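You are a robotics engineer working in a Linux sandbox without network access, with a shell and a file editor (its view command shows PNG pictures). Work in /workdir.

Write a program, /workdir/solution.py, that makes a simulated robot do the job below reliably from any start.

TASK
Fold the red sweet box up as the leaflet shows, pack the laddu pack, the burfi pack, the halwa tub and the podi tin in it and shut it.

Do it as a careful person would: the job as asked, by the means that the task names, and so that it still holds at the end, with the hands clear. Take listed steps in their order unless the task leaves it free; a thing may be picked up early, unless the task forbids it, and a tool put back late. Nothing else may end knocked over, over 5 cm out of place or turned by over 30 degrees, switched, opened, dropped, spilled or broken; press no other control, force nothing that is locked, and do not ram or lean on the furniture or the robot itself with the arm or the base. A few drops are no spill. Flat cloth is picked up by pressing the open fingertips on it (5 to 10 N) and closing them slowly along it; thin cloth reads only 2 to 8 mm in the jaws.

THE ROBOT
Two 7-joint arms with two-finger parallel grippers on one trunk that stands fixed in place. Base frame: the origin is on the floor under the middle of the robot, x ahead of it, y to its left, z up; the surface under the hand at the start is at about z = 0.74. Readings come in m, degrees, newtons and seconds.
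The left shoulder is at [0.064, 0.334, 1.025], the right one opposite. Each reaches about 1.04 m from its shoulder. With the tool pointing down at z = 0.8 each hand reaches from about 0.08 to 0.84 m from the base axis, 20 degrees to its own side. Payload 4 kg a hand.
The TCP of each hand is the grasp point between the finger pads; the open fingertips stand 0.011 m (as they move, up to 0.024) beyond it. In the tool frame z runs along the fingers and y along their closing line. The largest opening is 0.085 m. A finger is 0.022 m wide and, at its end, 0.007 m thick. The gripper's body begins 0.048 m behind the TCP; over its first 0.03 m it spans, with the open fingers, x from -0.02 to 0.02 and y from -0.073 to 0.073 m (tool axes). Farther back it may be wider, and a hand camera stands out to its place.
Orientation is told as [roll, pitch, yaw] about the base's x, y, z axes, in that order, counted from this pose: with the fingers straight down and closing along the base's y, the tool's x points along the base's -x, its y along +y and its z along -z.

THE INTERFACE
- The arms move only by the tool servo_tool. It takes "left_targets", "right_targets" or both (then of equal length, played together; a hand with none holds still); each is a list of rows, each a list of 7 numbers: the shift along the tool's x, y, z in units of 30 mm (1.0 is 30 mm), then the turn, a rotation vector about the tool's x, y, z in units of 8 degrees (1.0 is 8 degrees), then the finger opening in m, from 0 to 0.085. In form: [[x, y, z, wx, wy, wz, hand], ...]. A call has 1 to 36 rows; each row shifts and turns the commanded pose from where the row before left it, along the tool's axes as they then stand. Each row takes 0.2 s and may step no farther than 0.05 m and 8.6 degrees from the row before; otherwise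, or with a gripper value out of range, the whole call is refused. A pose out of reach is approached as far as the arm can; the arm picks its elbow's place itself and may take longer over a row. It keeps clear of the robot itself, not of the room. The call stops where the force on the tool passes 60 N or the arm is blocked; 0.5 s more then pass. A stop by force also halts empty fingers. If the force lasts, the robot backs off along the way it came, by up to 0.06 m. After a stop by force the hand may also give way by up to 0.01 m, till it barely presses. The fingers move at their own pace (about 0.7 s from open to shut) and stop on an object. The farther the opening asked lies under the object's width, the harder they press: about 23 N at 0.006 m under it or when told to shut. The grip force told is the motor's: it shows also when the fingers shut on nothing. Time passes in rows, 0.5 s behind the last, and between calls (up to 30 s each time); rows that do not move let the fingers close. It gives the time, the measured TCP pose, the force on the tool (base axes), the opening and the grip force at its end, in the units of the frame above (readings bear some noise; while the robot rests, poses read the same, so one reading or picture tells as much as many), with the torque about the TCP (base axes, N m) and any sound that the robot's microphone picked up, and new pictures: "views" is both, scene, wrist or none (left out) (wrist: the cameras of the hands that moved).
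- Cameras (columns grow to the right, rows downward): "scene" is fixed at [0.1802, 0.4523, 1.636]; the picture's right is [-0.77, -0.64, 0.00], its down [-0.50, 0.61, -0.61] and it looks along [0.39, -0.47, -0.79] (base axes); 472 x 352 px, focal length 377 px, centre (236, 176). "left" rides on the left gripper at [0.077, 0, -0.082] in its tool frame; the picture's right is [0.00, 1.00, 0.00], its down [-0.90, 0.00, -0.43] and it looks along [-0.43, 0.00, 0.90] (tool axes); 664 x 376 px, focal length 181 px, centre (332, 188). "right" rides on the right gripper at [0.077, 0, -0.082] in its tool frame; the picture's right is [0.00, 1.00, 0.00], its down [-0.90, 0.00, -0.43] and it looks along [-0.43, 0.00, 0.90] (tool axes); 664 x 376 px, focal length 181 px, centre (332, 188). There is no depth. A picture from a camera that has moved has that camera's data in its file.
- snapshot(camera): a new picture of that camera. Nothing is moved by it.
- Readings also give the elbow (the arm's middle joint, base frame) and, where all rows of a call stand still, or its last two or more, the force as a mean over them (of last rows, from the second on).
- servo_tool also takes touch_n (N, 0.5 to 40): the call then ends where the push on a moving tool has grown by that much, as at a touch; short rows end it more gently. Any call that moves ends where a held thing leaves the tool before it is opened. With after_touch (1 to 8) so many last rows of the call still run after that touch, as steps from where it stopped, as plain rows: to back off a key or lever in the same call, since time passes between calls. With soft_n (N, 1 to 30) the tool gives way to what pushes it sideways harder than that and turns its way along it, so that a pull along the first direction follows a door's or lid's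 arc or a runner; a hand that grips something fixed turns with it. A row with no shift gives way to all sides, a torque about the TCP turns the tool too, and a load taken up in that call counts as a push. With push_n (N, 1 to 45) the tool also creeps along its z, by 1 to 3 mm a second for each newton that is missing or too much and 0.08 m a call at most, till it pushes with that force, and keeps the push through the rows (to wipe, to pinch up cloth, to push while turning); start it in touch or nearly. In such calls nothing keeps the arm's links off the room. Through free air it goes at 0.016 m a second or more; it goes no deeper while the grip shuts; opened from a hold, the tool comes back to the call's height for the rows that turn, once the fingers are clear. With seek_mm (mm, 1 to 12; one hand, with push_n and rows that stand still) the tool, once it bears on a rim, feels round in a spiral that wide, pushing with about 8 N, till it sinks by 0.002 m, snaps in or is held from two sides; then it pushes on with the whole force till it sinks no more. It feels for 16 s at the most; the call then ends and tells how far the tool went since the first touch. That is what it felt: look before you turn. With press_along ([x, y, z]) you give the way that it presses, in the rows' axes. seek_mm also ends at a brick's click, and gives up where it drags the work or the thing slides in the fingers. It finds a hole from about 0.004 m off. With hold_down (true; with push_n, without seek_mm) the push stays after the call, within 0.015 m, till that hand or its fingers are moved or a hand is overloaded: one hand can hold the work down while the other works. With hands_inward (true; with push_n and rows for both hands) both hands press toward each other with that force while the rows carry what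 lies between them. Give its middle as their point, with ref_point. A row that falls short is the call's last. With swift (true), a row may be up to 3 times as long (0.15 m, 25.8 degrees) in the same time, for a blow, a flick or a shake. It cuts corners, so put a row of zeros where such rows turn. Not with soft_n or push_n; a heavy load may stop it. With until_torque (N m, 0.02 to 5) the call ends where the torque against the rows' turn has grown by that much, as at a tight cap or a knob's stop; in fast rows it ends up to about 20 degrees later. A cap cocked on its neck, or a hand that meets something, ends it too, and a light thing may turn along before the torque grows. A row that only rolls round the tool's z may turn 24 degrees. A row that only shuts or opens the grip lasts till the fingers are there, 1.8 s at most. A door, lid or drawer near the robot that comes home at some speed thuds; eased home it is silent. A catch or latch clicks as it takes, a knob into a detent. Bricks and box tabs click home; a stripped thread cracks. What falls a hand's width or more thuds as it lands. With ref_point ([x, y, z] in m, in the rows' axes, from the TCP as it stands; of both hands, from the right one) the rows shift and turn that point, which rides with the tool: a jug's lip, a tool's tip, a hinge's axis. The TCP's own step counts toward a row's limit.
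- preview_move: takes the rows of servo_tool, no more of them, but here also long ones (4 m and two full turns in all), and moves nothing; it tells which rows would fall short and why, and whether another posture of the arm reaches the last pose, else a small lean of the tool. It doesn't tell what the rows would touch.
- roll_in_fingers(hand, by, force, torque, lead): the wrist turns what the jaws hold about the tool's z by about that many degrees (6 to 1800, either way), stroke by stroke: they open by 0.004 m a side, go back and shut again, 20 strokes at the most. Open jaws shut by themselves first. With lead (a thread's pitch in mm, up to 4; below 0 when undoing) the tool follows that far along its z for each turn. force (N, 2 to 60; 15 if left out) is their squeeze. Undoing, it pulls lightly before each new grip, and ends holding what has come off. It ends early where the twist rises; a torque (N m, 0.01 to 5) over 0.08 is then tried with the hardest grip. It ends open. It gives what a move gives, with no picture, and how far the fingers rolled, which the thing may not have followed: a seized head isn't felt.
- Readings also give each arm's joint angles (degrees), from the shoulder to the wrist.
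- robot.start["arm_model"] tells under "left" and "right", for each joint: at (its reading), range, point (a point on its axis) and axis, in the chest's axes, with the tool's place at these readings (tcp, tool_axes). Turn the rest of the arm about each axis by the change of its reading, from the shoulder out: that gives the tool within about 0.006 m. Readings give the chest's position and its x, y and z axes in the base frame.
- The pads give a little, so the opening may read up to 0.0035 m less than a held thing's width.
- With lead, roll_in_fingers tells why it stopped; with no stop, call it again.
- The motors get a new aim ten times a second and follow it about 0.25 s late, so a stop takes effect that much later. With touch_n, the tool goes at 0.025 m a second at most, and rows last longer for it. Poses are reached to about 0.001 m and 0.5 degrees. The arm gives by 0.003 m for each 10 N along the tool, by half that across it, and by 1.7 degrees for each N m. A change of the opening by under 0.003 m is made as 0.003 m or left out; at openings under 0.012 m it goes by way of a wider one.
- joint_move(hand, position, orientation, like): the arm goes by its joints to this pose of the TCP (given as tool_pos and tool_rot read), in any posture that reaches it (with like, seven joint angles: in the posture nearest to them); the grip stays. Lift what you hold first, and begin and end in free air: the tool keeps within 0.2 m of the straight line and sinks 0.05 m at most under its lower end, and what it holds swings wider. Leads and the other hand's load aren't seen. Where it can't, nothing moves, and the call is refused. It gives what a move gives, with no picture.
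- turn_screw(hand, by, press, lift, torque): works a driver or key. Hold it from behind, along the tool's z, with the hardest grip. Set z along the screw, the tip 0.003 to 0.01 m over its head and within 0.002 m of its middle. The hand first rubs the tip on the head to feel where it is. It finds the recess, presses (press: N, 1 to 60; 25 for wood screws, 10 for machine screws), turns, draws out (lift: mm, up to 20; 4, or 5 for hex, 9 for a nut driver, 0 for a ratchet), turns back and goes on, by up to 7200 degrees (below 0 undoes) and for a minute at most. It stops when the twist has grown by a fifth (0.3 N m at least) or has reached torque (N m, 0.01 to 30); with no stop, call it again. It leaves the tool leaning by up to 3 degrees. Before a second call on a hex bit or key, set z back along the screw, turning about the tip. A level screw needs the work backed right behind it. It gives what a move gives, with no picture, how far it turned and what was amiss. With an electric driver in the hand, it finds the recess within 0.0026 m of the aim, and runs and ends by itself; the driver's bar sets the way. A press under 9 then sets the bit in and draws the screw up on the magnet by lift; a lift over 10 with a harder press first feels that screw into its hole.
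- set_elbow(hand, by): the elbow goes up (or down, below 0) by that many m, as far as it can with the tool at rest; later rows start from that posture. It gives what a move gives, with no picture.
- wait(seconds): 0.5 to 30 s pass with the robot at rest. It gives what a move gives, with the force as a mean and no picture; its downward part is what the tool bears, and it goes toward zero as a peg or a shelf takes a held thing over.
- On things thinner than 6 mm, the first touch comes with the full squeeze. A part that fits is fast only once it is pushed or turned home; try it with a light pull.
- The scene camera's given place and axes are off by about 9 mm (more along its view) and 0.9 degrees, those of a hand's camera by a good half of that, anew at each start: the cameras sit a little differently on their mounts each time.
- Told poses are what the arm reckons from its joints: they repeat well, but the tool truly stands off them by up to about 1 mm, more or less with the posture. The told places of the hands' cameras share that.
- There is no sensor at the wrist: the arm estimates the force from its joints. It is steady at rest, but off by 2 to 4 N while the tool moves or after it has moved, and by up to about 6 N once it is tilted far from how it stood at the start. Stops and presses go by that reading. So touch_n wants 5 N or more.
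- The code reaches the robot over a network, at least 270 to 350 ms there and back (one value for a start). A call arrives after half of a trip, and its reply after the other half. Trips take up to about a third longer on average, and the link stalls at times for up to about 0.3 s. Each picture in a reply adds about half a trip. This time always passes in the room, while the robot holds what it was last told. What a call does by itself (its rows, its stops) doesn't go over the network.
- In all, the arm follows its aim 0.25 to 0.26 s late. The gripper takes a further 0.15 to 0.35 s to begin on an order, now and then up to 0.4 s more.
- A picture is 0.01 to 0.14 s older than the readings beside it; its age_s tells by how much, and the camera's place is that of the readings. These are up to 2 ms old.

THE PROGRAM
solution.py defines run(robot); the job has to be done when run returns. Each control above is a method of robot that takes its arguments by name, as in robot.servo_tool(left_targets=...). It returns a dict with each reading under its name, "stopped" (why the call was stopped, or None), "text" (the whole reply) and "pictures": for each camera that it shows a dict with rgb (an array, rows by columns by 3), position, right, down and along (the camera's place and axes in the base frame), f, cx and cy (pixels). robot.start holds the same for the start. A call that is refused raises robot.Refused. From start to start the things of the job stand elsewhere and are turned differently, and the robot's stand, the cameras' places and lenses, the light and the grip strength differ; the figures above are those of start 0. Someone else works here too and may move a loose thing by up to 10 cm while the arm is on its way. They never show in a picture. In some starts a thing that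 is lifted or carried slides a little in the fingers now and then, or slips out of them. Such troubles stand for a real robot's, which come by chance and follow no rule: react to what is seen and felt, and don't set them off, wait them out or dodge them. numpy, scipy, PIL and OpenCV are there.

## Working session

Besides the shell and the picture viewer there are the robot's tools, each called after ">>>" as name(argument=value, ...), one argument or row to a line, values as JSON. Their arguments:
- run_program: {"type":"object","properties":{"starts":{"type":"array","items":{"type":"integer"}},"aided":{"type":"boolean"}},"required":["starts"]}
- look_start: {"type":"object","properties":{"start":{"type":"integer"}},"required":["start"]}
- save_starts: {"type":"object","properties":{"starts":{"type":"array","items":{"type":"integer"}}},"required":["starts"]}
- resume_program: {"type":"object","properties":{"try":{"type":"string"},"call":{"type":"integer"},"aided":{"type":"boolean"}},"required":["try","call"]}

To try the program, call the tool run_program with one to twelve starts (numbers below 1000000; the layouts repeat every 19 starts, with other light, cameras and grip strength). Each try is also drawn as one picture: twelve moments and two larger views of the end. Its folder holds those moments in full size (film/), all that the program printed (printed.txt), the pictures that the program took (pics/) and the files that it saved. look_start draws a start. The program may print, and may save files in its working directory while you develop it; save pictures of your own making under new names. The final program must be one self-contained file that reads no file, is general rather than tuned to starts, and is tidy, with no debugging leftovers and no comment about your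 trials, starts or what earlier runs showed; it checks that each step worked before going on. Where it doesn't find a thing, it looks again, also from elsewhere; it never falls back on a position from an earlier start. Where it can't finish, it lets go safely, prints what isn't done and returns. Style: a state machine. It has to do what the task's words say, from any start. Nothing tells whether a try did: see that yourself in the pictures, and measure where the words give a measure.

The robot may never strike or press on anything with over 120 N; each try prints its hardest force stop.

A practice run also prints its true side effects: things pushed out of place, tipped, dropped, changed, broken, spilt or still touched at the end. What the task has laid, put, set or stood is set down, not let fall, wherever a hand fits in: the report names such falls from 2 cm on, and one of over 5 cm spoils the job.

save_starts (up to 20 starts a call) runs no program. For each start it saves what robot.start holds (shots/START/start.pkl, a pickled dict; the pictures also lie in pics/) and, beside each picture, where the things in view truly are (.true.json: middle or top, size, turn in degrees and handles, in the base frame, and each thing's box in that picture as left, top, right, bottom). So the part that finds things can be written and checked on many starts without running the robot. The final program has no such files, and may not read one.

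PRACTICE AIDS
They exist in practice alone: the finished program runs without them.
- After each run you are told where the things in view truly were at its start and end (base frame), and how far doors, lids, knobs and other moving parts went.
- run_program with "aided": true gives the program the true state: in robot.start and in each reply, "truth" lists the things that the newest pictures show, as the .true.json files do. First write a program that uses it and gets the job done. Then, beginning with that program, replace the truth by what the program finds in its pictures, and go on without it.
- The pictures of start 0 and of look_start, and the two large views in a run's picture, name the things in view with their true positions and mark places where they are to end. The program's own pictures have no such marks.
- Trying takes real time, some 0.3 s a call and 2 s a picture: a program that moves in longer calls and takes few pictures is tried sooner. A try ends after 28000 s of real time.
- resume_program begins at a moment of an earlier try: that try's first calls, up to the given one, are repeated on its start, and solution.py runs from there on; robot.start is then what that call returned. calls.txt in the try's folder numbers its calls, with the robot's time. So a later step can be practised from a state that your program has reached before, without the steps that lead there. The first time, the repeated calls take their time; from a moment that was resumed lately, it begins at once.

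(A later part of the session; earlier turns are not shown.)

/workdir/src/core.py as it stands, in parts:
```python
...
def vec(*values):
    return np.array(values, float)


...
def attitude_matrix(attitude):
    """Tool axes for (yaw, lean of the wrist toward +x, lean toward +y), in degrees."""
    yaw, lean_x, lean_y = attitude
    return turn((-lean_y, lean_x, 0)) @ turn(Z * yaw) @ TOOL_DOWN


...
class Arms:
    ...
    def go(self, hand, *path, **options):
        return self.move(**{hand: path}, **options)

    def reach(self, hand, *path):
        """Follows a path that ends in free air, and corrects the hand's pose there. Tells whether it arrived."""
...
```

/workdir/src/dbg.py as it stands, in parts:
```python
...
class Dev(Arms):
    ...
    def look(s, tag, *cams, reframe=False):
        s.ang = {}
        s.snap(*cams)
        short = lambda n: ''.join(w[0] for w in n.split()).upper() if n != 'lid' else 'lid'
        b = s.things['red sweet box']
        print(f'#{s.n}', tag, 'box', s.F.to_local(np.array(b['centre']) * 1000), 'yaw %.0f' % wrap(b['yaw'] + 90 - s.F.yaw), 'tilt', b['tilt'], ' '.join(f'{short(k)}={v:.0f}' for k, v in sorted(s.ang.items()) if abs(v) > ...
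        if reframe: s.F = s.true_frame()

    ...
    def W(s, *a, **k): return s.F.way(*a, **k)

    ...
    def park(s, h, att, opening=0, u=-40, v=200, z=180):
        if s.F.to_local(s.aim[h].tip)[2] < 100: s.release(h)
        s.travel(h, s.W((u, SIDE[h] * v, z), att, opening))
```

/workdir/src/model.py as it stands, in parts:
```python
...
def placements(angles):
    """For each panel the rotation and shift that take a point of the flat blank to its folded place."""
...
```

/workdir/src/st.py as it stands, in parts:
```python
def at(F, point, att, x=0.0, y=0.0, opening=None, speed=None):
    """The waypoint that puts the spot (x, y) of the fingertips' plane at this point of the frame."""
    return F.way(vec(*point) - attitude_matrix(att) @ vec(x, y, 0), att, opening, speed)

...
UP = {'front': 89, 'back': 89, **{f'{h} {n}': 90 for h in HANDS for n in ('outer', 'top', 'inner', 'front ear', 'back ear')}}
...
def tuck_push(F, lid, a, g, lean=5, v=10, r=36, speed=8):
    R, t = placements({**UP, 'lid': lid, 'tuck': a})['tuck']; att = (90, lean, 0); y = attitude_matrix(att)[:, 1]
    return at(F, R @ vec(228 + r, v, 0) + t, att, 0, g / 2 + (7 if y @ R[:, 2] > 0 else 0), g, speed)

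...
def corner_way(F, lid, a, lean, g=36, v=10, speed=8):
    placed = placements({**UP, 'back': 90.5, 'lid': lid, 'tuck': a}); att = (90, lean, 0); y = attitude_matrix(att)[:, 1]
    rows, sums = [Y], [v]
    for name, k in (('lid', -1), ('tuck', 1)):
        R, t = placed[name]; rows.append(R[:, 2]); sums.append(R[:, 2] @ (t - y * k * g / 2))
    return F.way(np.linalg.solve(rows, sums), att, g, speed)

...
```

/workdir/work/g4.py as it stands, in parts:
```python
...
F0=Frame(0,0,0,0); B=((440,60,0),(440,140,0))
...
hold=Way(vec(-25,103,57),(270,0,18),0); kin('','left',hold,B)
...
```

```bash
cd /workdir; cat src/st.py; echo ------; cat src/t10.py; echo -----; cat src/t14.py; echo -----; cat src/t18.py
```

```text
def at(F, point, att, x=0.0, y=0.0, opening=None, speed=None):
    """The waypoint that puts the spot (x, y) of the fingertips' plane at this point of the frame."""
    return F.way(vec(*point) - attitude_matrix(att) @ vec(x, y, 0), att, opening, speed)

def spot(A, h, x=0.0, y=0.0):
    return A.F.to_local(A.tip(h) + A.pose(h)[1] @ vec(x, y, 0))

def arc(centre, out, r, a):
    return vec(*centre) + vec(*out, 0) * r * cosd(a) + Z * r * sind(a)

def find_edge(A, h, edge, out, att, x, y, opening):
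    F = A.F
    start = vec(*edge, 0) + vec(*out, 0) * 8
    A.reach(h, at(F, start + Z * 60, att, x, y, opening), at(F, start + Z * 8, att, x, y))
    A.touch(h, -Z * 14, 5)
    start[2] = spot(A, h, x, y)[2] + 0.3
    A.reach(h, at(F, start, att, x, y))
    A.touch(h, F.axes @ vec(*out, 0) * -16, 5)
    A.show('edge', h); print('   spot', spot(A, h, x, y))
    return spot(A, h, x, y)

def back_wall(A):
    F = A.F; h = 'left'; U = (1, 0)
    A.hold('right', (-42, 0), (360, 0, -25), 30)
    att = (270, 5, 0)
    p = find_edge(A, h, (276, 20), U, att, 0, 42.5, OPEN)
    hinge = p - X * 217
    path = [at(F, arc(hinge, U, 217, a) - X * 4.5, att, 0, 42.5, speed=2 if a == 0 else None) for a in (0, 1, 2, 4, 7, 10, 14, 18, 22)]
    H = hinge + vec(53.8, 0, 11.4)
    path += [at(F, arc(H, U, 162, a) - vec(pre, 0, low), att, 0, 42.5) for a, pre, low in ((31, 4, 0), (36, 4, 0), (41, 4, 1), (46, 3, 3), (51, 2, 7), (56, 0, 12), (64, 0, 17), (72, 0, 20))]
    A.go(h, *path, STILL); A.show('lift', h); A.look('', h)
    tip = F.to_local(A.aim[h].tip)
    A.go(h, A.W(tip, (270, 0, 0)), A.W(opening=0), STILL, STILL, STILL); A.show('grip', h); A.look('', h, 'scene')
    def pull(bw, lid): return A.W(arc(arc((59, 20, 1.4), U, 55, bw), U, 114, lid) + Z * 13, speed=10)
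    A.go(h, pull(20, 90), pull(40, 92), pull(60, 96), pull(80, 105), STILL); A.show('pull', h); A.look('', h, 'scene')
    A.wait(2)
    A.go(h, pull(60, 96), pull(45, 88), A.W(opening=60), STILL, STILL, STILL, STILL); A.show('open', h)
    A.reach(h, A.W((120, 20, 230)), A.W((190, 25, 200), (180, 30, 8), 0)); A.look('free', h, 'scene')
    att = (180, 30, 8)
    A.go(h, at(F, (160, 25, 120), att, -11), at(F, (112, 25, 70), att, -11, speed=15), at(F, (112, 25, 20), att, -11, speed=15), STILL); A.show('down', h); A.look('', h, 'scene')
    def push(a, r=44): return at(F, arc((59, 25, 1.4), U, r, a) + vec(sind(a), 0, -cosd(a)) * 1.4, att, -11, speed=8)
    for aa in ((35, 50, 65), (80, 95), (110, 120), (130, 140), (150,)):
        A.go(h, *[push(a) for a in aa], STILL); A.show(f'over {aa}', h); A.look('', h, 'scene')
    A.wait(6)
    att = (180, 40, 8)
    A.go(h, push(130), push(110), push(90), STILL); A.show('back', h); A.look('', h, 'scene')
    A.reach(h, at(F, (100, 25, 45), att, -11), at(F, (130, 170, 60), att, -11), at(F, (130, 190, 200), (180, 0, 10))); A.look('free', h, 'scene')
    A.show('holder', 'right')
    A.release('right', 200)
    A.look('free', h, 'scene', 'right')


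def front_wall(A, pre=8.0):
    F = A.F; h = 'right'; U = (-1, 0); V = -45
    att = (180, 0, -12)
    A.park(h, att, u=-130, v=120, z=150)
    A.park('left', (360, 0, 30), u=-10, v=120)
    A.hold('left', (15, -5), (360, 0, 30), 40, ease=6)
    p = find_edge(A, h, (-114, V), U, att, 11, 8, 0)
    hinge = p + X * 55; hinge[2] = 1.4
    path = [at(F, arc(hinge, U, 55, a) + X * pre - Z, att, 11, 8, speed=2 if a == 0 else None) for a in (0, 3, 7, 12, 18, 25, 32)]
    A.go(h, *path, STILL); A.show('lift', h); A.look('', h)
    path = [at(F, hinge + vec(-u, 0, z), att, 11, 8, speed=8) for u, z, att in ((36, 32, att), (31, 33, att), (20, 34, (180, 0, -16)), (-1, 37, (180, -3, -20)))]
    att = (180, -5, -22)
    def push(a, r=44): return at(F, arc(hinge, U, r, a) + vec(-sind(a), 0, -cosd(a)) * 1.4, att, 11, 8, speed=8)
    A.go(h, *path, *[push(a) for a in (105, 120, 135, 147)], STILL); A.show('over', h); A.look('', h)
    A.wait(6)
    A.go(h, push(130), push(110), push(90), push(70), push(55))
    A.reach(h, A.W((-110, -90, 100)))
    A.look('free', h)

def ear_way(F, side, end, wall, a, att, r=38, z=24):
    out = vec(end * cosd(wall), 0, sind(wall)); n = vec(-end * sind(wall), 0, cosd(wall))
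    hinge = vec(end * 59, side * 95, 1.4) + out * z
    d = side * Y * cosd(a) + n * sind(a); m = -side * Y * sind(a) + n * cosd(a)
    R = attitude_matrix(att); sup = 11 * abs(R[:, 0] @ m) + 8 * abs(R[:, 1] @ m)
    return F.way(hinge + d * r - m * (sup + 1.4), att, 0, 12)

def ear(A, h, end, top=140, wall=79):
    F = A.F; side = SIDE[h]; yaw = 180 + 90 * side
    def att(a): return (yaw, 0, side * 15) if end < 0 else (yaw, np.interp(a, (0, 45, 90, 135), (0, -5, -15, -22)), side * np.interp(a, (0, 45, 90, 135), (40, 35, 25, 15)))
    W = lambda a, **k: ear_way(F, side, end, wall, a, att(a), **k)
    first = W(-25)
    A.reach(h, Way(first.tip + F.axes @ vec(0, side * (70 if end > 0 else 0), 70), first.attitude, 0), Way(first.tip + F.axes @ vec(0, side * (45 if end > 0 else 0), 15)), first)
    A.go(h, *[W(a) for a in (*range(-10, 91, 20), *range(105, top, 15), top)], STILL); A.show('ear top', h); A.look('', h)
    A.wait(5)
    A.go(h, *[W(a) for a in range(top - 20, 45, -20)], W(45))
    A.reach(h, Way(A.aim[h].tip + F.axes @ vec(0, side * 30, 20)), A.W((0, side * 200, 110)))
    A.look('ear free', h)

def side_roll(A, h, pre=6.0):
    F = A.F; s = SIDE[h]; O = (0, s); att = (180, 0, 0); y = s * 8
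    A.park(h, att, 0, u=0, v=230, z=110)
    p = find_edge(A, h, (0, s * 212), O, att, 0, y, 0)
    hinge = p - s * Y * 55
    path = [at(F, arc(hinge, O, 55, a) - s * Y * k, att, 0, y, speed=2 if a == 0 else 6) for a, k in ((0, pre), (5, pre), (15, pre), (25, pre), (35, pre), (45, pre), (50, pre))]
    A.go(h, *path, STILL); A.show('lift', h); A.look('', h)
    def back(v, z, g=0, speed=8, lean=-12, u=0): return at(F, (u, s * (v + 8 + g / 2), z), (180, lean, 0), -11, 0, g, speed)
    A.wait(2)
    A.go(h, back(205, 36, lean=0, u=-11), back(224, 25, lean=0, u=-11), back(222, 3, lean=0, u=-11), STILL); A.look('rest', h)
    A.go(h, back(208, 3, lean=0, u=-11), *[back(*(arc((0, 98.5, 1.4), (0, 1), R, c)[1:] - (0, low)), lean=0, u=-11) for c, R, low in ((18, 107, 21), (26, 105, 20), (34, 104, 19), (42, 104, 18), (50, 104, 17))], STILL); A.show('up', h); A.look('', h)
    A.go(h, back(139, 73, lean=-6, u=-8), back(103, 77), back(80, 79), back(62, 77), STILL); A.show('over', h); A.look('', h)
    A.go(h, back(62, 77, 55, 4), STILL, STILL, STILL); A.show('open', h); A.look('', h)
    A.go(h, back(54, 64, 55, lean=-18, u=8), back(52, 50, 55, lean=-28, u=20), STILL); A.show('down', h); A.look('', h)

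def pull_ears(A, h):
    F = A.F; s = SIDE[h]; att = (180 + 90 * s, 0, 0)
    A.release(h, 90)
    A.reach(h, A.W((0, s * 98, 90), att, OPEN), A.W((0, s * 98, 68)))
    A.go(h, A.W((0, s * 98, 48), speed=4), STILL); A.show('ears', h); A.look('', h)
    A.go(h, *[A.W((0, s * 98, z), opening=g) for z, g in ((46, 80), (44, 75), (43, 70), (42, 65), (41, 60), (40, 55))], STILL, STILL, STILL)
    A.show('ears', h); A.look('', h)

def side_pinch(A, h, first, lean=-46, u=34):
    F = A.F; s = SIDE[h]; other = HANDS[s > 0]
    def span(inner, z, g=None, speed=4): return at(F, (u, s * (inner + 100) / 2, z), (180, lean, 0), -11, 0, 100 - inner if g is None else g, speed)
    A.go(h, span(60, 46), STILL, STILL, span(63, 38), STILL); A.show('down', h); A.look('', h); A.joints('')
    if first: pull_ears(A, other)
    A.go(h, span(65, 32), span(78, 20), STILL, STILL); A.show('shut', h); A.look('', h)
    A.go(h, span(90, 14, 0), STILL, STILL, STILL, STILL); A.show('shut', h); A.look('', h); A.joints('')
    if first: A.go(other, Way(opening=OPEN), STILL, STILL, STILL); A.release(other)
    A.resync(h); heard = False
    for i in range(4):
        A.press(h, 40, *[STILL] * 8); A.show('press', h); heard |= 'click' in A.reading['text']; A.look('', h); A.tab(h)
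        if heard: break
        A.go(h, Way(A.aim[h].tip - Z * 12, opening=12.5), STILL, STILL, STILL, STILL); A.show('loose', h); heard |= 'click' in A.reading['text']; A.look('', h); A.tab(h)
        A.go(h, Way(opening=0), STILL, STILL, STILL, Way(A.aim[h].tip + Z * 12)); heard |= 'click' in A.reading['text']
    assert heard
    A.go(h, Way(opening=13), STILL, STILL, STILL, span(90, 22, 13), STILL); A.show('up', h); A.look('', h); A.joints('')

def carry(A, h, goal):
    F = A.F
    A.go(h, Way(opening=0), STILL, STILL, STILL)
    tip = F.to_local(A.aim[h].tip); att = A.aim[h].attitude; att = vec(att[0] - F.yaw, *(F.axes[:2, :2].T @ att[1:]))
    A.go(h, goal.way(tip, att, speed=15), STILL); A.F = goal
    A.go(h, Way(opening=25), STILL, STILL, STILL); A.release(h); A.look('carried', h, 'scene', reframe=True)

UP = {'front': 89, 'back': 89, **{f'{h} {n}': 90 for h in HANDS for n in ('outer', 'top', 'inner', 'front ear', 'back ear')}}

def behind(F, angles, panel, point, att, speed=10, gap=0.0):
    R, t = placements(angles)[panel]; n = R[:, 2]; T = attitude_matrix(att)
    sup = 11 * abs(T[:, 0] @ n) + 8 * abs(T[:, 1] @ n)
    return F.way(R @ vec(*point, 0) + t - n * (sup + gap), att, 0, speed)

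def wing_way(F, h, w, lid):
    s = SIDE[h]
    return behind(F, {**UP, 'lid': lid, h + ' wing': w}, h + ' wing', (166, s * np.interp(w, (0, 90), (119, 123))), (180 + 90 * s, np.interp(w, (0, 90, 140), (16, 0, -8)), s * 46))

def wing(A, h, top=156):
    F = A.F; s = SIDE[h]; other = HANDS[s > 0]
    A.park(h, (180 + 90 * s, 0, s * 30), u=40, v=220, z=160)
    A.park(other, (360, 0, -s * 15), u=-10, v=30, z=130)
    A.look('', h, 'scene'); lid = A.known['lid']
    A.hold(other, (3, s * 5), (360, 0, -s * 15), 30, ease=6)
    first = wing_way(F, h, -30, lid)
    A.reach(h, Way(first.tip + F.axes @ vec(0, s * 50, 20), first.attitude), first)
    L = lambda w: np.interp(w, (0, 30, 70, 100, 156), (lid, -4, -4, -9, -21))
    for ws in ((-10, 0, 15, 30), (45, 60, 75, 90), (105, 120), (130, 140, top)):
        A.go(h, *[wing_way(F, h, w, L(w)) for w in ws], STILL); A.show(f'wing {ws[-1]}', h); A.look('', other, h)
    A.wait(6)
    A.go(h, *[wing_way(F, h, w, L(w)) for w in (130, 110, 90, 70, 55)])
    A.reach(h, Way(A.aim[h].tip + F.axes @ vec(0, s * 70, 30))); A.look('free', other, h)
    A.reach(other, Way(A.aim[other].tip + Z * 22, speed=12), A.W((-25, 0, 100)))

def tuck_grip(F, lid, a, v=-35, r=22, g=None, speed=10):
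    R, t = placements({**UP, 'lid': lid, 'tuck': a})['tuck']
    return F.way(R @ vec(228 + r, v, 1.4) + t, (270, min(5, 1 - lid - a), 0), g, speed)

def tuck_push(F, lid, a, g, lean=5, v=10, r=36, speed=8):
    R, t = placements({**UP, 'lid': lid, 'tuck': a})['tuck']; att = (90, lean, 0); y = attitude_matrix(att)[:, 1]
    return at(F, R @ vec(228 + r, v, 0) + t, att, 0, g / 2 + (7 if y @ R[:, 2] > 0 else 0), g, speed)

def tuck(A, pinch=True):
    F = A.F; h = 'right'
    A.park('right', (270, 0, 0), u=20, v=230, z=240)
    A.park('left', (270, 0, 20), u=-35, v=110, z=130)
    A.reach('left', A.W((-30, 97, 72))); A.touch('left', -Z * 16); A.press('left', 25, keep=True); A.show('hold', 'left')
    A.look('', h, 'scene'); l0, a0 = A.known['lid'], A.known['tuck flap']
    A.reach(h, tuck_grip(F, l0, a0, v=-120, r=75, g=50, speed=None), tuck_grip(F, l0, a0, r=70, speed=None), tuck_grip(F, l0, a0))
    A.go(h, Way(opening=0), STILL, STILL, STILL); A.show('grip', h); A.look('', 'left', h)
    for seq in (((-22, 15), (-30, 40), (-37, 65)), ((-42, 90), (-45, 115))):
        A.go(h, *[tuck_grip(F, *la) for la in seq], STILL); A.show(f'turn {seq[-1]}', h); A.look('', 'left', h, 'scene')
    A.wait(5)
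    A.go(h, tuck_grip(F, -30, 92), tuck_grip(F, -15, 70), Way(opening=40), STILL, STILL, STILL)
    A.reach(h, tuck_grip(F, -15, 70, r=75), A.W((50, -40, 240), (270, 0, 0), 60)); A.look('free', 'left', h, 'scene')

def shove(A, h, goal):
    s = SIDE[h]; att = (360, -5, 0)
    A.park(h, att, u=-50, v=110, z=140)
    A.reach(h, A.W((-32, s * 95, 80), att, 40), A.W((-32, s * 95, 32)))
    carry(A, h, goal)

def corner_way(F, lid, a, lean, g=36, v=10, speed=8):
    placed = placements({**UP, 'back': 90.5, 'lid': lid, 'tuck': a}); att = (90, lean, 0); y = attitude_matrix(att)[:, 1]
    rows, sums = [Y], [v]
    for name, k in (('lid', -1), ('tuck', 1)):
        R, t = placed[name]; rows.append(R[:, 2]); sums.append(R[:, 2] @ (t - y * k * g / 2))
    return F.way(np.linalg.solve(rows, sums), att, g, speed)

def shut(A):
    F = A.F; h = 'right'
    A.park('left', (270, 0, 18), u=-35, v=120, z=130)
    A.reach('left', A.W((-25, 103, 72))); A.touch('left', -Z * 16); A.press('left', 30, keep=True); A.show('hold', 'left')
    A.park(h, (90, 0, 0), u=40, v=100, z=240)
    A.reach(h, A.W((75, 10, 225), opening=60), tuck_push(F, -13, 55, 60, lean=0, speed=20))
    A.go(h, *[tuck_push(F, l, a, g, lean=4) for l, a, g in ((-12, 70, 60), (-9, 90, 55), (-9, 110, 50), (-9, 125, 42))], STILL); A.show('knee', h); A.look('', 'left', h, 'scene')
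    for seq in (((5, 125, 4), (20, 122, 2)), ((35, 120, -6), (50, 118, -17)), ((58, 118, -23), (65, 116, -28)), ((72, 110, -30),)):
        A.go(h, *[corner_way(F, *q) for q in seq], STILL); A.show(f'lid {seq[-1]}', h); A.look('', 'left', h, 'scene')
        assert A.force(h)[2] < 20
    att = (90, -22, 0)
    for z in (85, 72, 63):
        A.go(h, at(F, (-36, 10, z), att, 0, -18, speed=5), STILL); A.show(f'z {z}', h); A.look('', 'left', h, 'scene')
        assert A.force(h)[2] < 20
    for n in (6, 15):
        A.press(h, n, *[STILL] * 8); A.show(f'press {n}', h); A.look('', 'left', 'scene')
    A.wait(5)
    A.release(h); A.look('free', 'left', h, 'scene'); A.wait(10); A.look('later', 'left', h, 'scene')
    A.release('left')

SEATS = {'laddu pack': (-23, 39, 64, 9, -6), 'burfi pack': (-23, -39, 64, 9, -6), 'halwa tub': (25, 30, 48, 14, -20), 'podi tin': (25, -30, 48, 14, -20)}

def pack(A, name):
    F = A.F; h = 'right'; u, v, width, depth, lean = SEATS[name]
    t = A.things[name]; c = vec(*t['centre']) * 1000; top = t['foot_top_z'][1] * 1000; tall = t['size'][2] * 1000
    yaw = (t['yaw'] - 90 - 200) % 180 + 200 if 'pack' in name else 270
    I = Frame(c[0], c[1], top, yaw); att = (0, lean, 0)
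    A.travel(h, I.way((0, 0, 90), att)); A.reach(h, I.way((0, 0, 25), att, min(OPEN, width + 22))); A.snap(h)
    A.reach(h, I.way((0, 0, -depth), att, speed=12))
    A.go(h, Way(opening=width - 3), STILL, STILL, STILL, STILL); A.show('grip', h); print('     finger', A.reading[h + '_finger_force'])
    z = 2.8 + tall - depth; back = min(u, -24)
    A.go(h, I.way((0, 0, 70), att, speed=15), F.way((-45, -160, 100), att, speed=25), F.way((back, v, 100), att, speed=25), F.way((back, v, 62), att, speed=12), F.way((u, v, z + 30), att, speed=10), F.way((u, v, z + 8), att, speed=10), STILL)
    A.show('over', h)
    A.touch(h, -Z * 11, 5); A.show(f'down {z:.1f}', h)
    A.go(h, Way(A.aim[h].tip + Z * 0.5, opening=width + 5), STILL, STILL, STILL)
    A.reach(h, F.way((u, v, z + 30), att, speed=10), F.way((back, v, 62), att, speed=15), F.way((back - 10, v, 100), att), F.way((-45, -160, 110), att)); A.look('placed', h, 'scene')
    t = A.things[name]; print('     ', name, F.to_local(vec(*t['centre']) * 1000), t['yaw'], t['tilt'])
------

def run(robot):
    A = Dev(robot)
    A.park('left', (270, 0, 0), u=0, v=120, z=220); A.park('right', (90, 0, 0), u=0, v=150, z=220)
    goal = Frame(465, 185, 740, 0)
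    for _ in range(3):
        if np.linalg.norm(A.F.origin - goal.origin) > 12: A.slide(goal)
    front_wall(A)
    A.park('right', (90, 0, -15), v=170, z=120)
    ear(A, 'right', -1); ear(A, 'right', 1)
    A.release('left', 120); A.park('left', (270, 0, 15), v=170, z=120)
    A.reach('right', A.W((-20, -150, 120), (90, 0, -15)))
    A.hold('right', (-8, -45), (90, 0, -15), 30, ease=6)
    ear(A, 'left', -1); ear(A, 'left', 1)
    side_wall(A, 'left')
    A.release('right', 120); A.look('end', 'left', 'right', 'scene')
-----

def run(robot):
    A = Dev(robot)
    A.resync('left', 0.0)
    side_pinch(A, 'right', True)
    A.park('left', (270, 0, 15), v=230, z=200)
    carry(A, 'right', Frame(515, 110, 740, 0))
    A.park('right', (90, 0, -15), v=120, z=140)
    A.hold('right', (-8, -45), (90, 0, -15), 30, ease=6)
    side_roll(A, 'left'); side_pinch(A, 'left', False)
    A.go('left', Way(opening=25), STILL, STILL, STILL); A.release('left'); A.release('right', 150); A.look('end', 'left', 'right', 'scene')
-----

def run(robot):
    A = Dev(robot); A.only = ('lid', 'flap')
    A.resync('right', 0.0); A.resync('left', 0.0)
    A.park('left', (270, 0, 20), u=-30, v=200, z=160)
    shove(A, 'right', Frame(440, 100, 740, 0))
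    wing(A, 'right'); wing(A, 'left'); A.look('wings', 'scene', 'left', reframe=True)
    A.reach('right', A.W((-60, -150, 180)))
    tuck(A); A.release('left'); A.look('tuck', 'scene', 'right', reframe=True)
    shut(A)
```

```bash
cd /workdir; cat work/geo.py; echo ----; cat work/g4.py; echo ----; cat work/vis.py; echo ---; cat work/sheet.py; cat src/t19.py
```

```text
import sys, json; sys.path.insert(0,'/workdir/work')
exec(open('/workdir/src/core.py').read()+open('/workdir/src/model.py').read())
np.set_printoptions(precision=1, suppress=True, linewidth=200)
def boxpts(x,y,h,step=3):
    g=[np.linspace(a,b,max(2,int(abs(b-a)/step)+1)) for a,b in (x,y,h)]
    P=np.stack(np.meshgrid(*g,indexing='ij'),-1); m=np.ones(P.shape[:3],bool); m[1:-1,1:-1,1:-1]=False
    return P[m]
def rod(a,b,r,xh):
    return np.vstack([boxpts((-xh,xh),(p[0]-r,p[0]+r),(p[1]-r,p[1]+r),5) for p in np.linspace(a,b,9)])
def gripper(w):
    d=24-tip_reach(w); parts={}
    for s,n in ((1,'+'),(-1,'-')):
        m=np.array([1,s,1])
        parts['pad'+n]=boxpts((-11,11),(w/2,w/2+8),(0,36),2)*m
        parts['knuckle'+n]=np.vstack([boxpts((-14,14),(w/2+1,w/2+33),(38,52)),rod((w/2+26,45),(56+w/9,85+w/9),5,14),rod((w/2+8,46),(13,102-d),4,20)])*m
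    parts['palm']=boxpts((-15,15),(-30,30),(71-d,95-d),4)
    a=np.linspace(0,6.28,40)
    parts['body']=np.array([(r*np.cos(t),r*np.sin(t),h) for h,r in [(h,min(40,20+(h-78+d))) for h in np.arange(80-d,330,6)] for t in a])
    parts['cam']=np.vstack([boxpts((62,107),(-21,21),(103-d,137-d),4),boxpts((40,62),(-15,15),(125-d,148-d),4)])
    parts['sbox']=boxpts((-56,-35),(-20,20),(100-d,142-d),4)
    parts['vision']=boxpts((30,88),(-46,46),(170-d,205-d),5)
    return {k:v*[1,1,-1] for k,v in parts.items()}
def posed(tip,att,w):
    R=attitude_matrix(att); return {k:v@R.T+tip for k,v in gripper(w).items()}
def dist(P,name,pl):
    R,t=pl[name]; q=(P-t)@R; o=np.array(PANELS[name].outline,float)
    a,b=o,np.roll(o,-1,0); e=b-a
    s=np.clip(((q[:,None,:2]-a)*e).sum(-1)/np.maximum((e*e).sum(-1),1e-9),0,1)
    de=np.linalg.norm(q[:,None,:2]-a-s[...,None]*e,axis=-1).min(1)
    c=((a[:,1]>q[:,None,1])!=(b[:,1]>q[:,None,1]))&(q[:,None,0]<a[:,0]+(q[:,None,1]-a[:,1])*e[:,0]/np.where(e[:,1]==0,1e-9,e[:,1]))
    de[c.sum(1)%2==1]=0
    return np.hypot(de,np.maximum(abs(q[:,2]-1.4)-1.4,0)).min()
def short(n): return ''.join(w[0] for w in n.split()).upper() if ' ' in n else n
def check(tag,way,angles,w=0,lim=10,other=None):
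    w=w if way.opening is None else way.opening
    G=posed(np.array(way.tip,float),way.attitude,w); pl=placements(angles); out=[]
    for k,P in G.items():
        for n in PANELS:
            d=dist(P,n,pl)
            if d<lim: out.append(f'{k}/{short(n)} {d:.0f}')
        if P[:,2].min()<3: out.append(f'{k}/table {P[:,2].min():.0f}')
    if other is not None:
        from scipy.spatial import cKDTree
        O=posed(np.array(other.tip,float),other.attitude,other.opening or 0)
        T=cKDTree(np.vstack(list(O.values()))); out.append('| hands %.0f'%T.query(np.vstack(list(G.values())))[0].min())
    print(tag,np.array(way.tip,float),tuple(way.attitude),' '.join(out))
def draw(items,path='/workdir/work/s.png',S=1.3):
    rows=[]
    for ways,angles in items:
        pl=placements(angles); row=[]
        for i,j,sx,o in ((0,2,1,(200,280)),(1,2,-1,(220,280)),(1,0,-1,(220,180))):
            im=np.full((int(300*S),int(440*S),3),255,np.uint8)
            px=lambda P:np.int32(np.stack([(o[0]+sx*P[:,i])*S,(o[1]-P[:,j])*S],-1))
            for way,col in zip(ways,((0,0,200),(0,140,0))):
                for P in posed(np.array(way.tip,float),way.attitude,way.opening or 0).values():
                    for p in px(P): cv2.circle(im,tuple(map(int,p)),0,col)
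            for n,p in PANELS.items():
                R,t=pl[n]; cv2.polylines(im,[px(np.array([(*q,1.4) for q in p.outline])@R.T+t)],True,(220,0,0),1)
            row.append(im)
        rows.append(np.hstack(row))
    from PIL import Image; Image.fromarray(np.vstack(rows)).save(path)
def at(point, att, x=0.0, y=0.0, opening=0): return Way(vec(*point)-attitude_matrix(att)@vec(x,y,0),att,opening)
def arc(centre,out,r,a): return vec(*centre)+vec(*out,0)*r*cosd(a)+Z*r*sind(a)
import pickle
_st=pickle.load(open('/workdir/shots/2/start.pkl','rb')); CH={h:Chain(_st,h) for h in HANDS}
def kin(tag,h,way,boxes=((460,150,0),(490,260,0))):
    out=[]
    for x,y,yaw in boxes:
        F=Frame(x,y,740,yaw); w=F.way(way.tip,way.attitude,way.opening or 0)
        R=attitude_matrix(w.attitude); p=w.tip-R[:,2]*tip_reach(w.opening); q=CH[h].posture(p,w.attitude)
        err=np.linalg.norm(CH[h].forward(q)[0]-p)
        ey=SIDE[h]*332+421*sind(q[1])*sind(-SIDE[h]*q[0])
        bad=err>1 or q[3]>140 or q[3]<12 or not 12<q[5]<112 or abs(q[6])>168
        out.append(f"j4 {q[3]:.0f} j5 {q[4]:.0f} j6 {q[5]:.0f} j7 {q[6]:.0f} ey {ey:.0f}"+(' BAD' if bad else ''))
    print('   kin',tag,h,' | '.join(out))
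----
exec(open('/workdir/work/geo.py').read())
s=open('/workdir/src/st.py').read(); exec(s)
F0=Frame(0,0,0,0); B=((440,60,0),(440,140,0))
S={**UP,'left wing':89,'right wing':89}
for sd,h,o in ((-1,'right','left'),(1,'left','right')):
    hold=Way(vec(3,sd*5,6),(360,0,-sd*15),0); check('hold',hold,{**UP,'lid':0,o+' wing':89}); kin('',o,hold,B)
    for w,lid in ((90,-8),(156,-21)): check('w',wing_way(F0,h,w,lid),{**UP,'lid':lid,h+' wing':w},lim=1,other=hold)
hold=Way(vec(-25,103,57),(270,0,18),0); kin('','left',hold,B)
for l,a,g in ((-13,55,60),(-9,125,42)):
    W=tuck_push(F0,l,a,g,lean=0 if a<60 else 4); check(f'{l} {a}',W,{**S,'lid':l,'tuck':a},lim=4,other=hold); kin('','right',W,B)
for q in ((5, 125, 4),(35, 120, -6),(65, 116, -28),(72, 110, -30)):
    W=corner_way(F0,*q); check(f'{q}',W,{**S,'lid':q[0],'tuck':q[1]},lim=8,other=hold)
kin('','right',W,B)
for z,l in ((85,74),(58,91)):
    W=at(F0,(-36,10,z),(90,-22,0),0,-18,36); check(f'{z}',W,{**S,'lid':l,'tuck':92},lim=8,other=hold)
----
import numpy as np, cv2, json
from PIL import Image
def load(path):
    d=json.load(open(path.replace('.png','.json')))
    d={k:(np.array(v) if isinstance(v,list) else v) for k,v in d.items()}
    d['rgb']=np.array(Image.open(path).convert('RGB')); return d
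def proj(c,P):
    q=np.asarray(P,float)-c['position']; z=q@c['along']
    return np.stack([c['cx']+c['f']*(q@c['right'])/z, c['cy']+c['f']*(q@c['down'])/z],-1)
def rect(c,x0,x1,y0,y1,z,res):
    xs=np.arange(x1,x0,-res); ys=np.arange(y1,y0,-res)
    P=np.stack([*np.meshgrid(xs,ys,indexing='ij'),np.full((len(xs),len(ys)),z)],-1)
    uv=(proj(c,P)-0.5).astype(np.float32)
    return cv2.remap(c['rgb'],uv[...,0],uv[...,1],cv2.INTER_CUBIC)
---
import sys
from PIL import Image
def sheet(paths,out,cols=2,scale=1.0,crop=None):
    ims=[Image.open(p).convert('RGB') for p in paths]
    if crop: ims=[i.crop(crop) for i in ims]
    ims=[i.resize((int(i.width*scale),int(i.height*scale)),Image.LANCZOS) for i in ims]
    w=max(i.width for i in ims);h=max(i.height for i in ims)
    S=Image.new('RGB',(w*cols,h*((len(ims)+cols-1)//cols)))
    for k,i in enumerate(ims): S.paste(i,(k%cols*w,k//cols*h))
    S.save(out)
if __name__=='__main__':
    sheet(sys.argv[3:],'/workdir/work/s.png',int(sys.argv[1]),float(sys.argv[2]))

def run(robot):
    A = Dev(robot); A.only = ('lid', 'flap', 'front wall'); F = A.F
    A.resync('left', 0.0); h = 'right'; s = -1
    A.go(h, Way(opening=0), STILL, STILL)
    A.park(h, (90, 0, -30), u=0, v=220, z=160)
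    A.park('left', (270, 0, 18), u=-35, v=120, z=130)
    A.reach('left', A.W((-25, 99, 72))); A.touch('left', -Z * 16); A.press('left', 30, keep=True)
    first = wing_way(F, h, 60, -13)
    A.reach(h, Way(first.tip + F.axes @ vec(0, s * 50, 20), first.attitude), first)
    L = lambda w: np.interp(w, (90, 154), (-13, -21))
    A.go(h, *[wing_way(F, h, w, L(w)) for w in (75, 90, 105, 120, 130, 140, 150, 156)], STILL); A.look('', h, 'scene')
    A.wait(6)
    A.go(h, *[wing_way(F, h, w, L(w)) for w in (130, 110, 90, 70, 55)])
    A.reach(h, Way(A.aim[h].tip + F.axes @ vec(0, s * 70, 30))); A.release('left'); A.look('free', h, 'scene', reframe=True)
    shut(A)
```

View /workdir/start0/pics/000_scene.png

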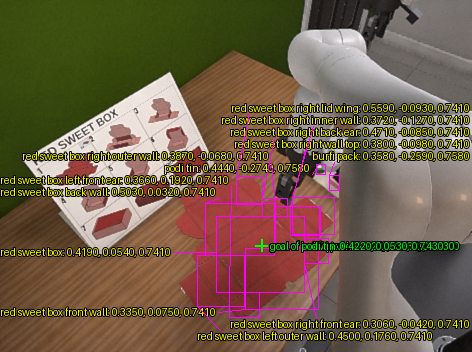

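```bash
cd /workdir/src && python - <<'E'
s=open('st.py').read()
s=s.replace("""    A.park(other, (360, 0, -s * 15), u=-10, v=30, z=130)
    A.look('', h, 'scene'); lid = A.known['lid']
    A.hold(other, (3, s * 5), (360, 0, -s * 15), 30, ease=6)""","""    hatt = (360 if s > 0 else 20, 0, -s * 15)
    A.park(other, hatt, u=-10, v=30, z=130)
    A.look('', h, 'scene'); lid = A.known['lid']
    A.hold(other, (3, s * 5), hatt, 30, ease=6)""")
s=s.replace("""def tuck_push(F, lid, a, g, lean=5, v=10, r=36, speed=8):
    R, t = placements({**UP, 'lid': lid, 'tuck': a})['tuck']; att = (90, lean, 0); y = attitude_matrix(att)[:, 1]
    return at(F, R @ vec(228 + r, v, 0) + t, att, 0, g / 2 + (7 if y @ R[:, 2] > 0 else 0), g, speed)""","""def tuck_push(F, lid, a, g, lean=5, v=-20, r=36, speed=8):
    R, t = placements({**UP, 'lid': lid, 'tuck': a})['tuck']; att = (270, lean, 0); y = -attitude_matrix(att)[:, 1]
    return at(F, R @ vec(228 + r, v, 0) + t, att, 0, -(g / 2 + (7 if y @ R[:, 2] > 0 else 0)), g, speed)""")
s=s.replace("""def corner_way(F, lid, a, lean, g=36, v=10, speed=8):
    placed = placements({**UP, 'back': 90.5, 'lid': lid, 'tuck': a}); att = (90, lean, 0); y = attitude_matrix(att)[:, 1]""","""def corner_way(F, lid, a, lean, g=36, v=-20, speed=8):
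    placed = placements({**UP, 'back': 90.5, 'lid': lid, 'tuck': a}); att = (270, lean, 0); y = -attitude_matrix(att)[:, 1]""")
s=s.replace("""    A.park(h, (90, 0, 0), u=40, v=100, z=240)
    A.reach(h, A.W((75, 10, 225), opening=60)""","""    A.park(h, (270, 0, 0), u=40, v=100, z=240)
    A.reach(h, A.W((75, -20, 225), opening=60)""")
s=s.replace("att = (90, -22, 0)\n    for z in (85, 72, 63):\n        A.go(h, at(F, (-36, 10, z), att, 0, -18, speed=5)","att = (270, -22, 0)\n    for z in (85, 72, 63):\n        A.go(h, at(F, (-36, -20, z), att, 0, 18, speed=5)")
open('st.py','w').write(s)
g=open('../work/g4.py').read()
g=g.replace("(360,0,-sd*15)","(360 if sd>0 else 20,0,-sd*15)").replace("at(F0,(-36,10,z),(90,-22,0),0,-18,36)","at(F0,(-36,-20,z),(270,-22,0),0,18,36)")
open('../work/g4.py','w').write(g)
E
cd /workdir && python work/g4.py; cd src && cat core.py model.py dbg.py st.py t18.py > ../solution.py
```

```text
hold [ 3. -5.  6.] (20, 0, 15) pad+/base 0 pad-/base 2 sbox/lid 0
   kin  left j4 110 j5 -32 j6 26 j7 163 ey 211 | j4 116 j5 -36 j6 25 j7 177 ey 261 BAD
w [ 32.5 -96.  113.4] (np.float64(90.0), np.float64(0.0), np.float64(-46.0)) pad+/RW 0 pad-/RW 0 | hands 50
w [ 59.4 -57.2 112.7] (np.float64(90.0), np.float64(-8.0), np.float64(-46.0)) pad-/RW 0 | hands 25
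hold [3. 5. 6.] (360, 0, -15) pad+/base 3 pad-/base 1 sbox/lid 0
   kin  right j4 97 j5 -24 j6 30 j7 161 ey -143 | j4 85 j5 -18 j6 35 j7 149 ey -101
w [ 32.5  96.  113.4] (np.float64(270.0), np.float64(0.0), np.float64(46.0)) pad+/LW 0 pad-/LW 0 | hands 50
w [ 59.4  57.2 112.7] (np.float64(270.0), np.float64(-8.0), np.float64(46.0)) pad+/LW 0 | hands 37
   kin  left j4 121 j5 -37 j6 31 j7 -68 ey 296 | j4 122 j5 -34 j6 34 j7 -58 ey 342
-13 55 [102.  -20.  195.1] (np.float64(270.0), np.float64(0.0), np.float64(0.0)) pad-/tuck 0 | hands 98
   kin  right j4 55 j5 -0 j6 79 j7 53 ey -151 | j4 35 j5 -0 j6 90 j7 47 ey -97
-9 125 [ 67.5 -20.  153.2] (np.float64(270.0), np.float64(4.0), np.float64(0.0)) pad-/tuck 0 | hands 70
   kin  right j4 62 j5 -3 j6 75 j7 53 ey -147 | j4 45 j5 -3 j6 84 j7 47 ey -97
(5, 125, 4) [ 33.7 -20.  143.3] (np.float64(270.0), np.float64(4.0), np.float64(0.0)) pad+/lid 0 pad+/tuck 1 pad-/tuck 2 | hands 45
(35, 120, -6) [ -5.1 -20.  121. ] (np.float64(270.0), np.float64(-6.0), np.float64(0.0)) pad+/lid 0 pad-/tuck 2 | hands 13
(65, 116, -28) [-29.9 -20.   82.6] (np.float64(270.0), np.float64(-28.0), np.float64(0.0)) pad+/lid 0 pad-/tuck 2 | hands 14
(72, 110, -30) [-34.9 -20.   73.4] (np.float64(270.0), np.float64(-30.0), np.float64(0.0)) pad+/lid 0 pad-/front 4 pad-/tuck 2 | hands 23
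   kin  right j4 112 j5 58 j6 32 j7 -25 ey -113 | j4 98 j5 48 j6 39 j7 -16 ey -73
85 [-52.7 -20.   78.3] (np.float64(270.0), np.float64(-22.0), np.float64(0.0)) pad+/lid 0 | hands 26
58 [-52.7 -20.   51.3] (np.float64(270.0), np.float64(-22.0), np.float64(0.0)) pad+/lid 0 | hands 27
```

```bash
cd /workdir/src && sed -i 's/hatt = (360 if s > 0 else 20, 0, -s \* 15)/hatt = (355 if s > 0 else 340, 0, -s * 15)/; s/v=-20, r=36/v=-33, r=36/; s/g=36, v=-20/g=36, v=-33/; s/A.W((75, -20, 225)/A.W((75, -33, 225)/; s/(-36, -20, z)/(-36, -33, z)/' st.py && sed -i 's/(360 if sd>0 else 20,0,-sd\*15)/(355 if sd>0 else 340,0,-sd*15)/; s/(-36,-20,z)/(-36,-33,z)/' ../work/g4.py && cd .. && python work/g4.py | cut -c1-200; cd src && cat core.py model.py dbg.py st.py t18.py > ../solution.py
```

```text
hold [ 3. -5.  6.] (340, 0, 15) pad+/base 0 pad-/base 2 sbox/lid 0
   kin  left j4 110 j5 -32 j6 26 j7 -157 ey 211 | j4 116 j5 -36 j6 25 j7 -143 ey 261
w [ 32.5 -96.  113.4] (np.float64(90.0), np.float64(0.0), np.float64(-46.0)) pad+/RW 0 pad-/RW 0 | hands 56
w [ 59.4 -57.2 112.7] (np.float64(90.0), np.float64(-8.0), np.float64(-46.0)) pad-/RW 0 | hands 34
hold [3. 5. 6.] (355, 0, -15) pad+/base 3 pad-/base 1 sbox/lid 0
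   kin  right j4 97 j5 -24 j6 30 j7 156 ey -143 | j4 85 j5 -18 j6 35 j7 144 ey -101
w [ 32.5  96.  113.4] (np.float64(270.0), np.float64(0.0), np.float64(46.0)) pad+/LW 0 pad-/LW 0 | hands 51
w [ 59.4  57.2 112.7] (np.float64(270.0), np.float64(-8.0), np.float64(46.0)) pad+/LW 0 | hands 32
   kin  left j4 121 j5 -37 j6 31 j7 -68 ey 296 | j4 122 j5 -34 j6 34 j7 -58 ey 342
-13 55 [102.  -33.  195.1] (np.float64(270.0), np.float64(0.0), np.float64(0.0)) pad-/tuck 0 | hands 106
   kin  right j4 58 j5 -0 j6 78 j7 54 ey -159 | j4 39 j5 -0 j6 87 j7 48 ey -106
-9 125 [ 67.5 -33.  153.2] (np.float64(270.0), np.float64(4.0), np.float64(0.0)) pad-/tuck 0 | hands 77
   kin  right j4 65 j5 -3 j6 74 j7 54 ey -155 | j4 48 j5 -3 j6 82 j7 48 ey -106
(5, 125, 4) [ 33.7 -33.  143.3] (np.float64(270.0), np.float64(4.0), np.float64(0.0)) pad+/lid 0 pad+/tuck 1 pad-/tuck 2 | hands 49
(35, 120, -6) [ -5.1 -33.  121. ] (np.float64(270.0), np.float64(-6.0), np.float64(0.0)) pad+/lid 0 pad-/tuck 2 | hands 22
(65, 116, -28) [-29.9 -33.   82.6] (np.float64(270.0), np.float64(-28.0), np.float64(0.0)) pad+/lid 0 pad-/tuck 2 | hands 18
(72, 110, -30) [-34.9 -33.   73.4] (np.float64(270.0), np.float64(-30.0), np.float64(0.0)) pad+/lid 0 pad-/front 4 pad-/tuck 2 | hands 24
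   kin  right j4 115 j5 61 j6 31 j7 -27 ey -119 | j4 100 j5 49 j6 38 j7 -17 ey -79
85 [-52.7 -33.   78.3] (np.float64(270.0), np.float64(-22.0), np.float64(0.0)) pad+/lid 0 | hands 28
58 [-52.7 -33.   51.3] (np.float64(270.0), np.float64(-22.0), np.float64(0.0)) pad+/lid 0 | hands 31
```

>>> resume_program(
  try="041_start2",
  call=274,
  aided=true,
)

```text
start 2: the program ran to its end; ended at 824 s after 165 calls; force stops 0; side effects: none; picture: runs/048_start2/film.png
truly, at the start (base frame, m): red sweet box middle [0.377, 0.075, 0.741], turned -94.0 degrees; laddu pack middle [0.416, -0.222, 0.758], turned -52.0 degrees; red sweet box inside top [0.381, 0.075, 0.743], turned -94.0 degrees; burfi pack middle [0.397, -0.344, 0.758], turned -52.0 degrees; halwa tub middle [0.47, -0.29, 0.758], turned -52.0 degrees; podi tin middle [0.343, -0.275, 0.758], turned -52.0 degrees; red sweet box right outer wall middle [0.369, -0.051, 0.741], turned to -0.0 degrees (shut 90.0, open 0.0); red sweet box right wall top middle [0.367, -0.081, 0.741], turned to 0.0 degrees (shut 90.0, open 0.0); red sweet box right back ear middle [0.454, -0.051, 0.741], turned to 0.0 degrees (shut 90.0, open 0.0); red sweet box right front ear middle [0.284, -0.04, 0.741], turned to -0.0 degrees (shut 90.0, open 0.0); red sweet box back wall middle [0.463, 0.07, 0.741], turned to -0.0 degrees (shut 90.0, open 0.0); red sweet box right inner wall middle [0.365, -0.112, 0.741], turned to 0.0 degrees (shut 90.0, open 0.0); red sweet box front wall middle [0.291, 0.081, 0.741], turned to 0.0 degrees (shut 90.0, open 0.0); draining board middle [0.406, -0.283, 0.744], turned -52.0 degrees; red sweet box right lid wing middle [0.543, -0.043, 0.741], turned to 0.0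 degrees (shut 90.0, open 0.0); red sweet box lid middle [0.548, 0.064, 0.741], turned to -0.0 degrees (shut 90.0, open 0.0)
truly, at the end (base frame, m): laddu pack middle [0.416, -0.222, 0.758], turned -52.0 degrees; burfi pack middle [0.397, -0.344, 0.758], turned -52.0 degrees; halwa tub middle [0.47, -0.29, 0.758], turned -52.0 degrees; red sweet box left wall top middle [0.442, 0.194, 0.796], turned to 92.4 degrees (shut 90.0, open 0.0); red sweet box lid middle [0.443, 0.099, 0.794], turned to 91.3 degrees (shut 90.0, open 0.0); red sweet box right wall top middle [0.442, 0.004, 0.796], turned to 91.5 degrees (shut 90.0, open 0.0); red sweet box front wall middle [0.383, 0.099, 0.769], turned to 89.4 degrees (shut 90.0, open 0.0); red sweet box tuck flap middle [0.386, 0.099, 0.768], turned to 88.2 degrees (shut 90.0, open 0.0); red sweet box left lid wing middle [0.443, 0.186, 0.774], turned to 88.8 degrees (shut 90.0, open 0.0); red sweet box left outer wall middle [0.442, 0.197, 0.769], turned to 89.5 degrees (shut 90.0, open 0.0); red sweet box left inner wall middle [0.442, 0.19, 0.769], turned to 86.9 degrees (shut 90.0, open 0.0); red sweet box right inner wall middle [0.442, 0.008, 0.769], turned to 87.8 degrees (shut 90.0, open 0.0); red sweet box back wall middle [0.501, 0.099, 0.769], turned to 90.8 degrees (shut 90.0, open 0.0); sweet box leaflet middle [0.753, 0.022, 0.873], turned -95.0 degrees; draining board middle [0.406, -0.283, 0.744], turned -52.0 degrees
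truly, parts that move: red sweet box right outer wall turns from 90 (shut) to 0 (open) degrees: -0 at the start, -0 to 89.8 on the way, 89.5 at the end; red sweet box right wall top turns from 90 (shut) to 0 (open) degrees: 0 at the start, 0 to 93.2 on the way, 91.5 at the end; red sweet box right back ear turns from 90 (shut) to 0 (open) degrees: 0 at the start, 0 to 89.5 on the way, 89.5 at the end; red sweet box right front ear turns from 90 (shut) to 0 (open) degrees: -0 at the start, -0 to 89.5 on the way, 89.5 at the end; red sweet box back wall turns from 90 (shut) to 0 (open) degrees: -0 at the start, -0 to 91.4 on the way, 90.8 at the end; red sweet box right inner wall turns from 90 (shut) to 0 (open) degrees: 0 at the start, 0 to 87.8 on the way, 87.8 at the end; red sweet box front wall turns from 90 (shut) to 0 (open) degrees: 0 at the start, 0 to 89.5 on the way, 89.4 at the end; red sweet box right lid wing turns from 90 (shut) to 0 (open) degrees: 0 at the start, 0 to 151.4 on the way, 89.2 at the end
1.] yaw 0 tilt 0 lid=-14
#74 wings box [0. 0. 1.] yaw 0 tilt 0 LLW=89 lid=-14 TF=-6
#83 hold l tip [-29.5  96.2  57.8] aim [-29.5  96.2  57.8] F [-3.3  1.5 24.8] g 0.0
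#85  box [0. 0. 1.] yaw 0 tilt 0 LLW=89 lid=-14 RLW=89 TF=-6
#87 grip r tip [ 96.9 -36.2 187.1] aim [ 96.7 -35.  187.2] F [-0.2 -0.8 -1. ] g 3.2
#89  box [0. 0. 1.] yaw 0 tilt 0 LLW=89 lid=-17 RLW=89 TF=11
#90 turn (-37, 65) r tip [121.  -36.1 166.7] aim [120.2 -35.  165.8] F [ 0.3 -0.1  4.9] g 2.9
#93  box [0. 0. 1.] yaw 0 tilt 0 LLW=89 lid=-35 RLW=89 TF=63
#94 turn (-45, 115) r tip [121.7 -35.4 144.8] aim [121.4 -35.  143.5] F [4.2 1.1 7.7] g 2.9
#97  box [0. 0. 1.] yaw 0 tilt 0 LLW=89 lid=-44 RLW=89 TF=114
#103 free box [0. 0. 1.] yaw 0 tilt 0 LLW=89 lid=-14 RLW=89 TF=67
#107 tuck box [1. 0. 1.] yaw 0 tilt 0 LLW=88 lid=-14 RLW=89 TF=67
#112 hold l tip [-25.4 101.7  55.8] aim [-25.4 101.7  55.8] F [-5.   2.  29.3] g 0.0
#116 knee r tip [ 66.8 -32.9 157.4] aim [ 67.5 -33.  153.2] F [ 1.5 -1.7  4.5] g 42.5
#119  box [0. 0. 1.] yaw 0 tilt 0 LLW=88 lid=-4 RLW=89 TF=126
#120 lid (20, 122, 2) r tip [ 13.3 -32.6 135.1] aim [ 13.1 -33.  134.3] F [2.5 0.6 2.5] g 36.4
#123  box [0. 0. 1.] yaw 0 tilt 0 LLW=88 lid=19 RLW=89 TF=121
#124 lid (50, 118, -17) r tip [-19.6 -32.5 103.4] aim [-19.9 -33.  103.4] F [3.  0.7 3.2] g 36.7
#127  box [0. 0. 1.] yaw 0 tilt 0 LLW=89 lid=48 RLW=89 TF=119
#128 lid (65, 116, -28) r tip [-29.6 -32.5  82.9] aim [-29.9 -33.   82.6] F [ 4.3 -1.8  2.8] g 36.7
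#131  box [0. 0. 1.] yaw 0 tilt 0 LLW=89 lid=63 RLW=89 TF=117
#132 lid (72, 110, -30) r tip [-34.6 -32.8  74.1] aim [-34.9 -33.   73.4] F [ 3.7 -1.9  3.4] g 36.7
#135  box [0. 0. 1.] yaw 0 tilt 0 LLW=89 lid=69 TF=112
#136 z 85 r tip [-45.3 -32.6  77.1] aim [-45.3 -32.6  77.1] F [4.6 0.4 2.5] g 35.3
#139  box [0. 0. 1.] yaw 0 tilt 0 LLW=89 lid=71 TF=102
#140 z 72 r tip [-52.8 -33.   66.2] aim [-52.7 -33.   65.3] F [ 3.6 -0.4  3.5] g 35.3
#143  box [0. 0. 1.] yaw 0 tilt 0 LLW=89 lid=79 TF=98
#144 z 63 r tip [-53.  -33.2  57. ] aim [-52.7 -33.   56.3] F [0.8 0.  4.3] g 34.9
#147  box [0. 0. 1.] yaw 0 tilt 0 LLW=89 lid=85 TF=94
#148 press 6 r tip [-52.6 -33.6  53.7] aim [-52.6 -33.6  53.8] F [ 1.6 -1.   4.3] g 35.3
#150  box [0. 0. 1.] yaw 0 tilt 0 LLW=89 lid=87 TF=93
#151 press 15 r tip [-52.9 -33.6  46. ] aim [-52.9 -33.6  46. ] F [-2.5 -4.8 15.4] g 36.0
#153  box [0. 0. 1.] yaw 0 tilt 0 LLW=89 lid=92 TF=88
#159 free box [0. 0. 1.] yaw 0 tilt 0 LLW=89 lid=91 TF=88
#163 later box [0. 0. 1.] yaw 0 tilt 0 LLW=89 lid=91 TF=88
```

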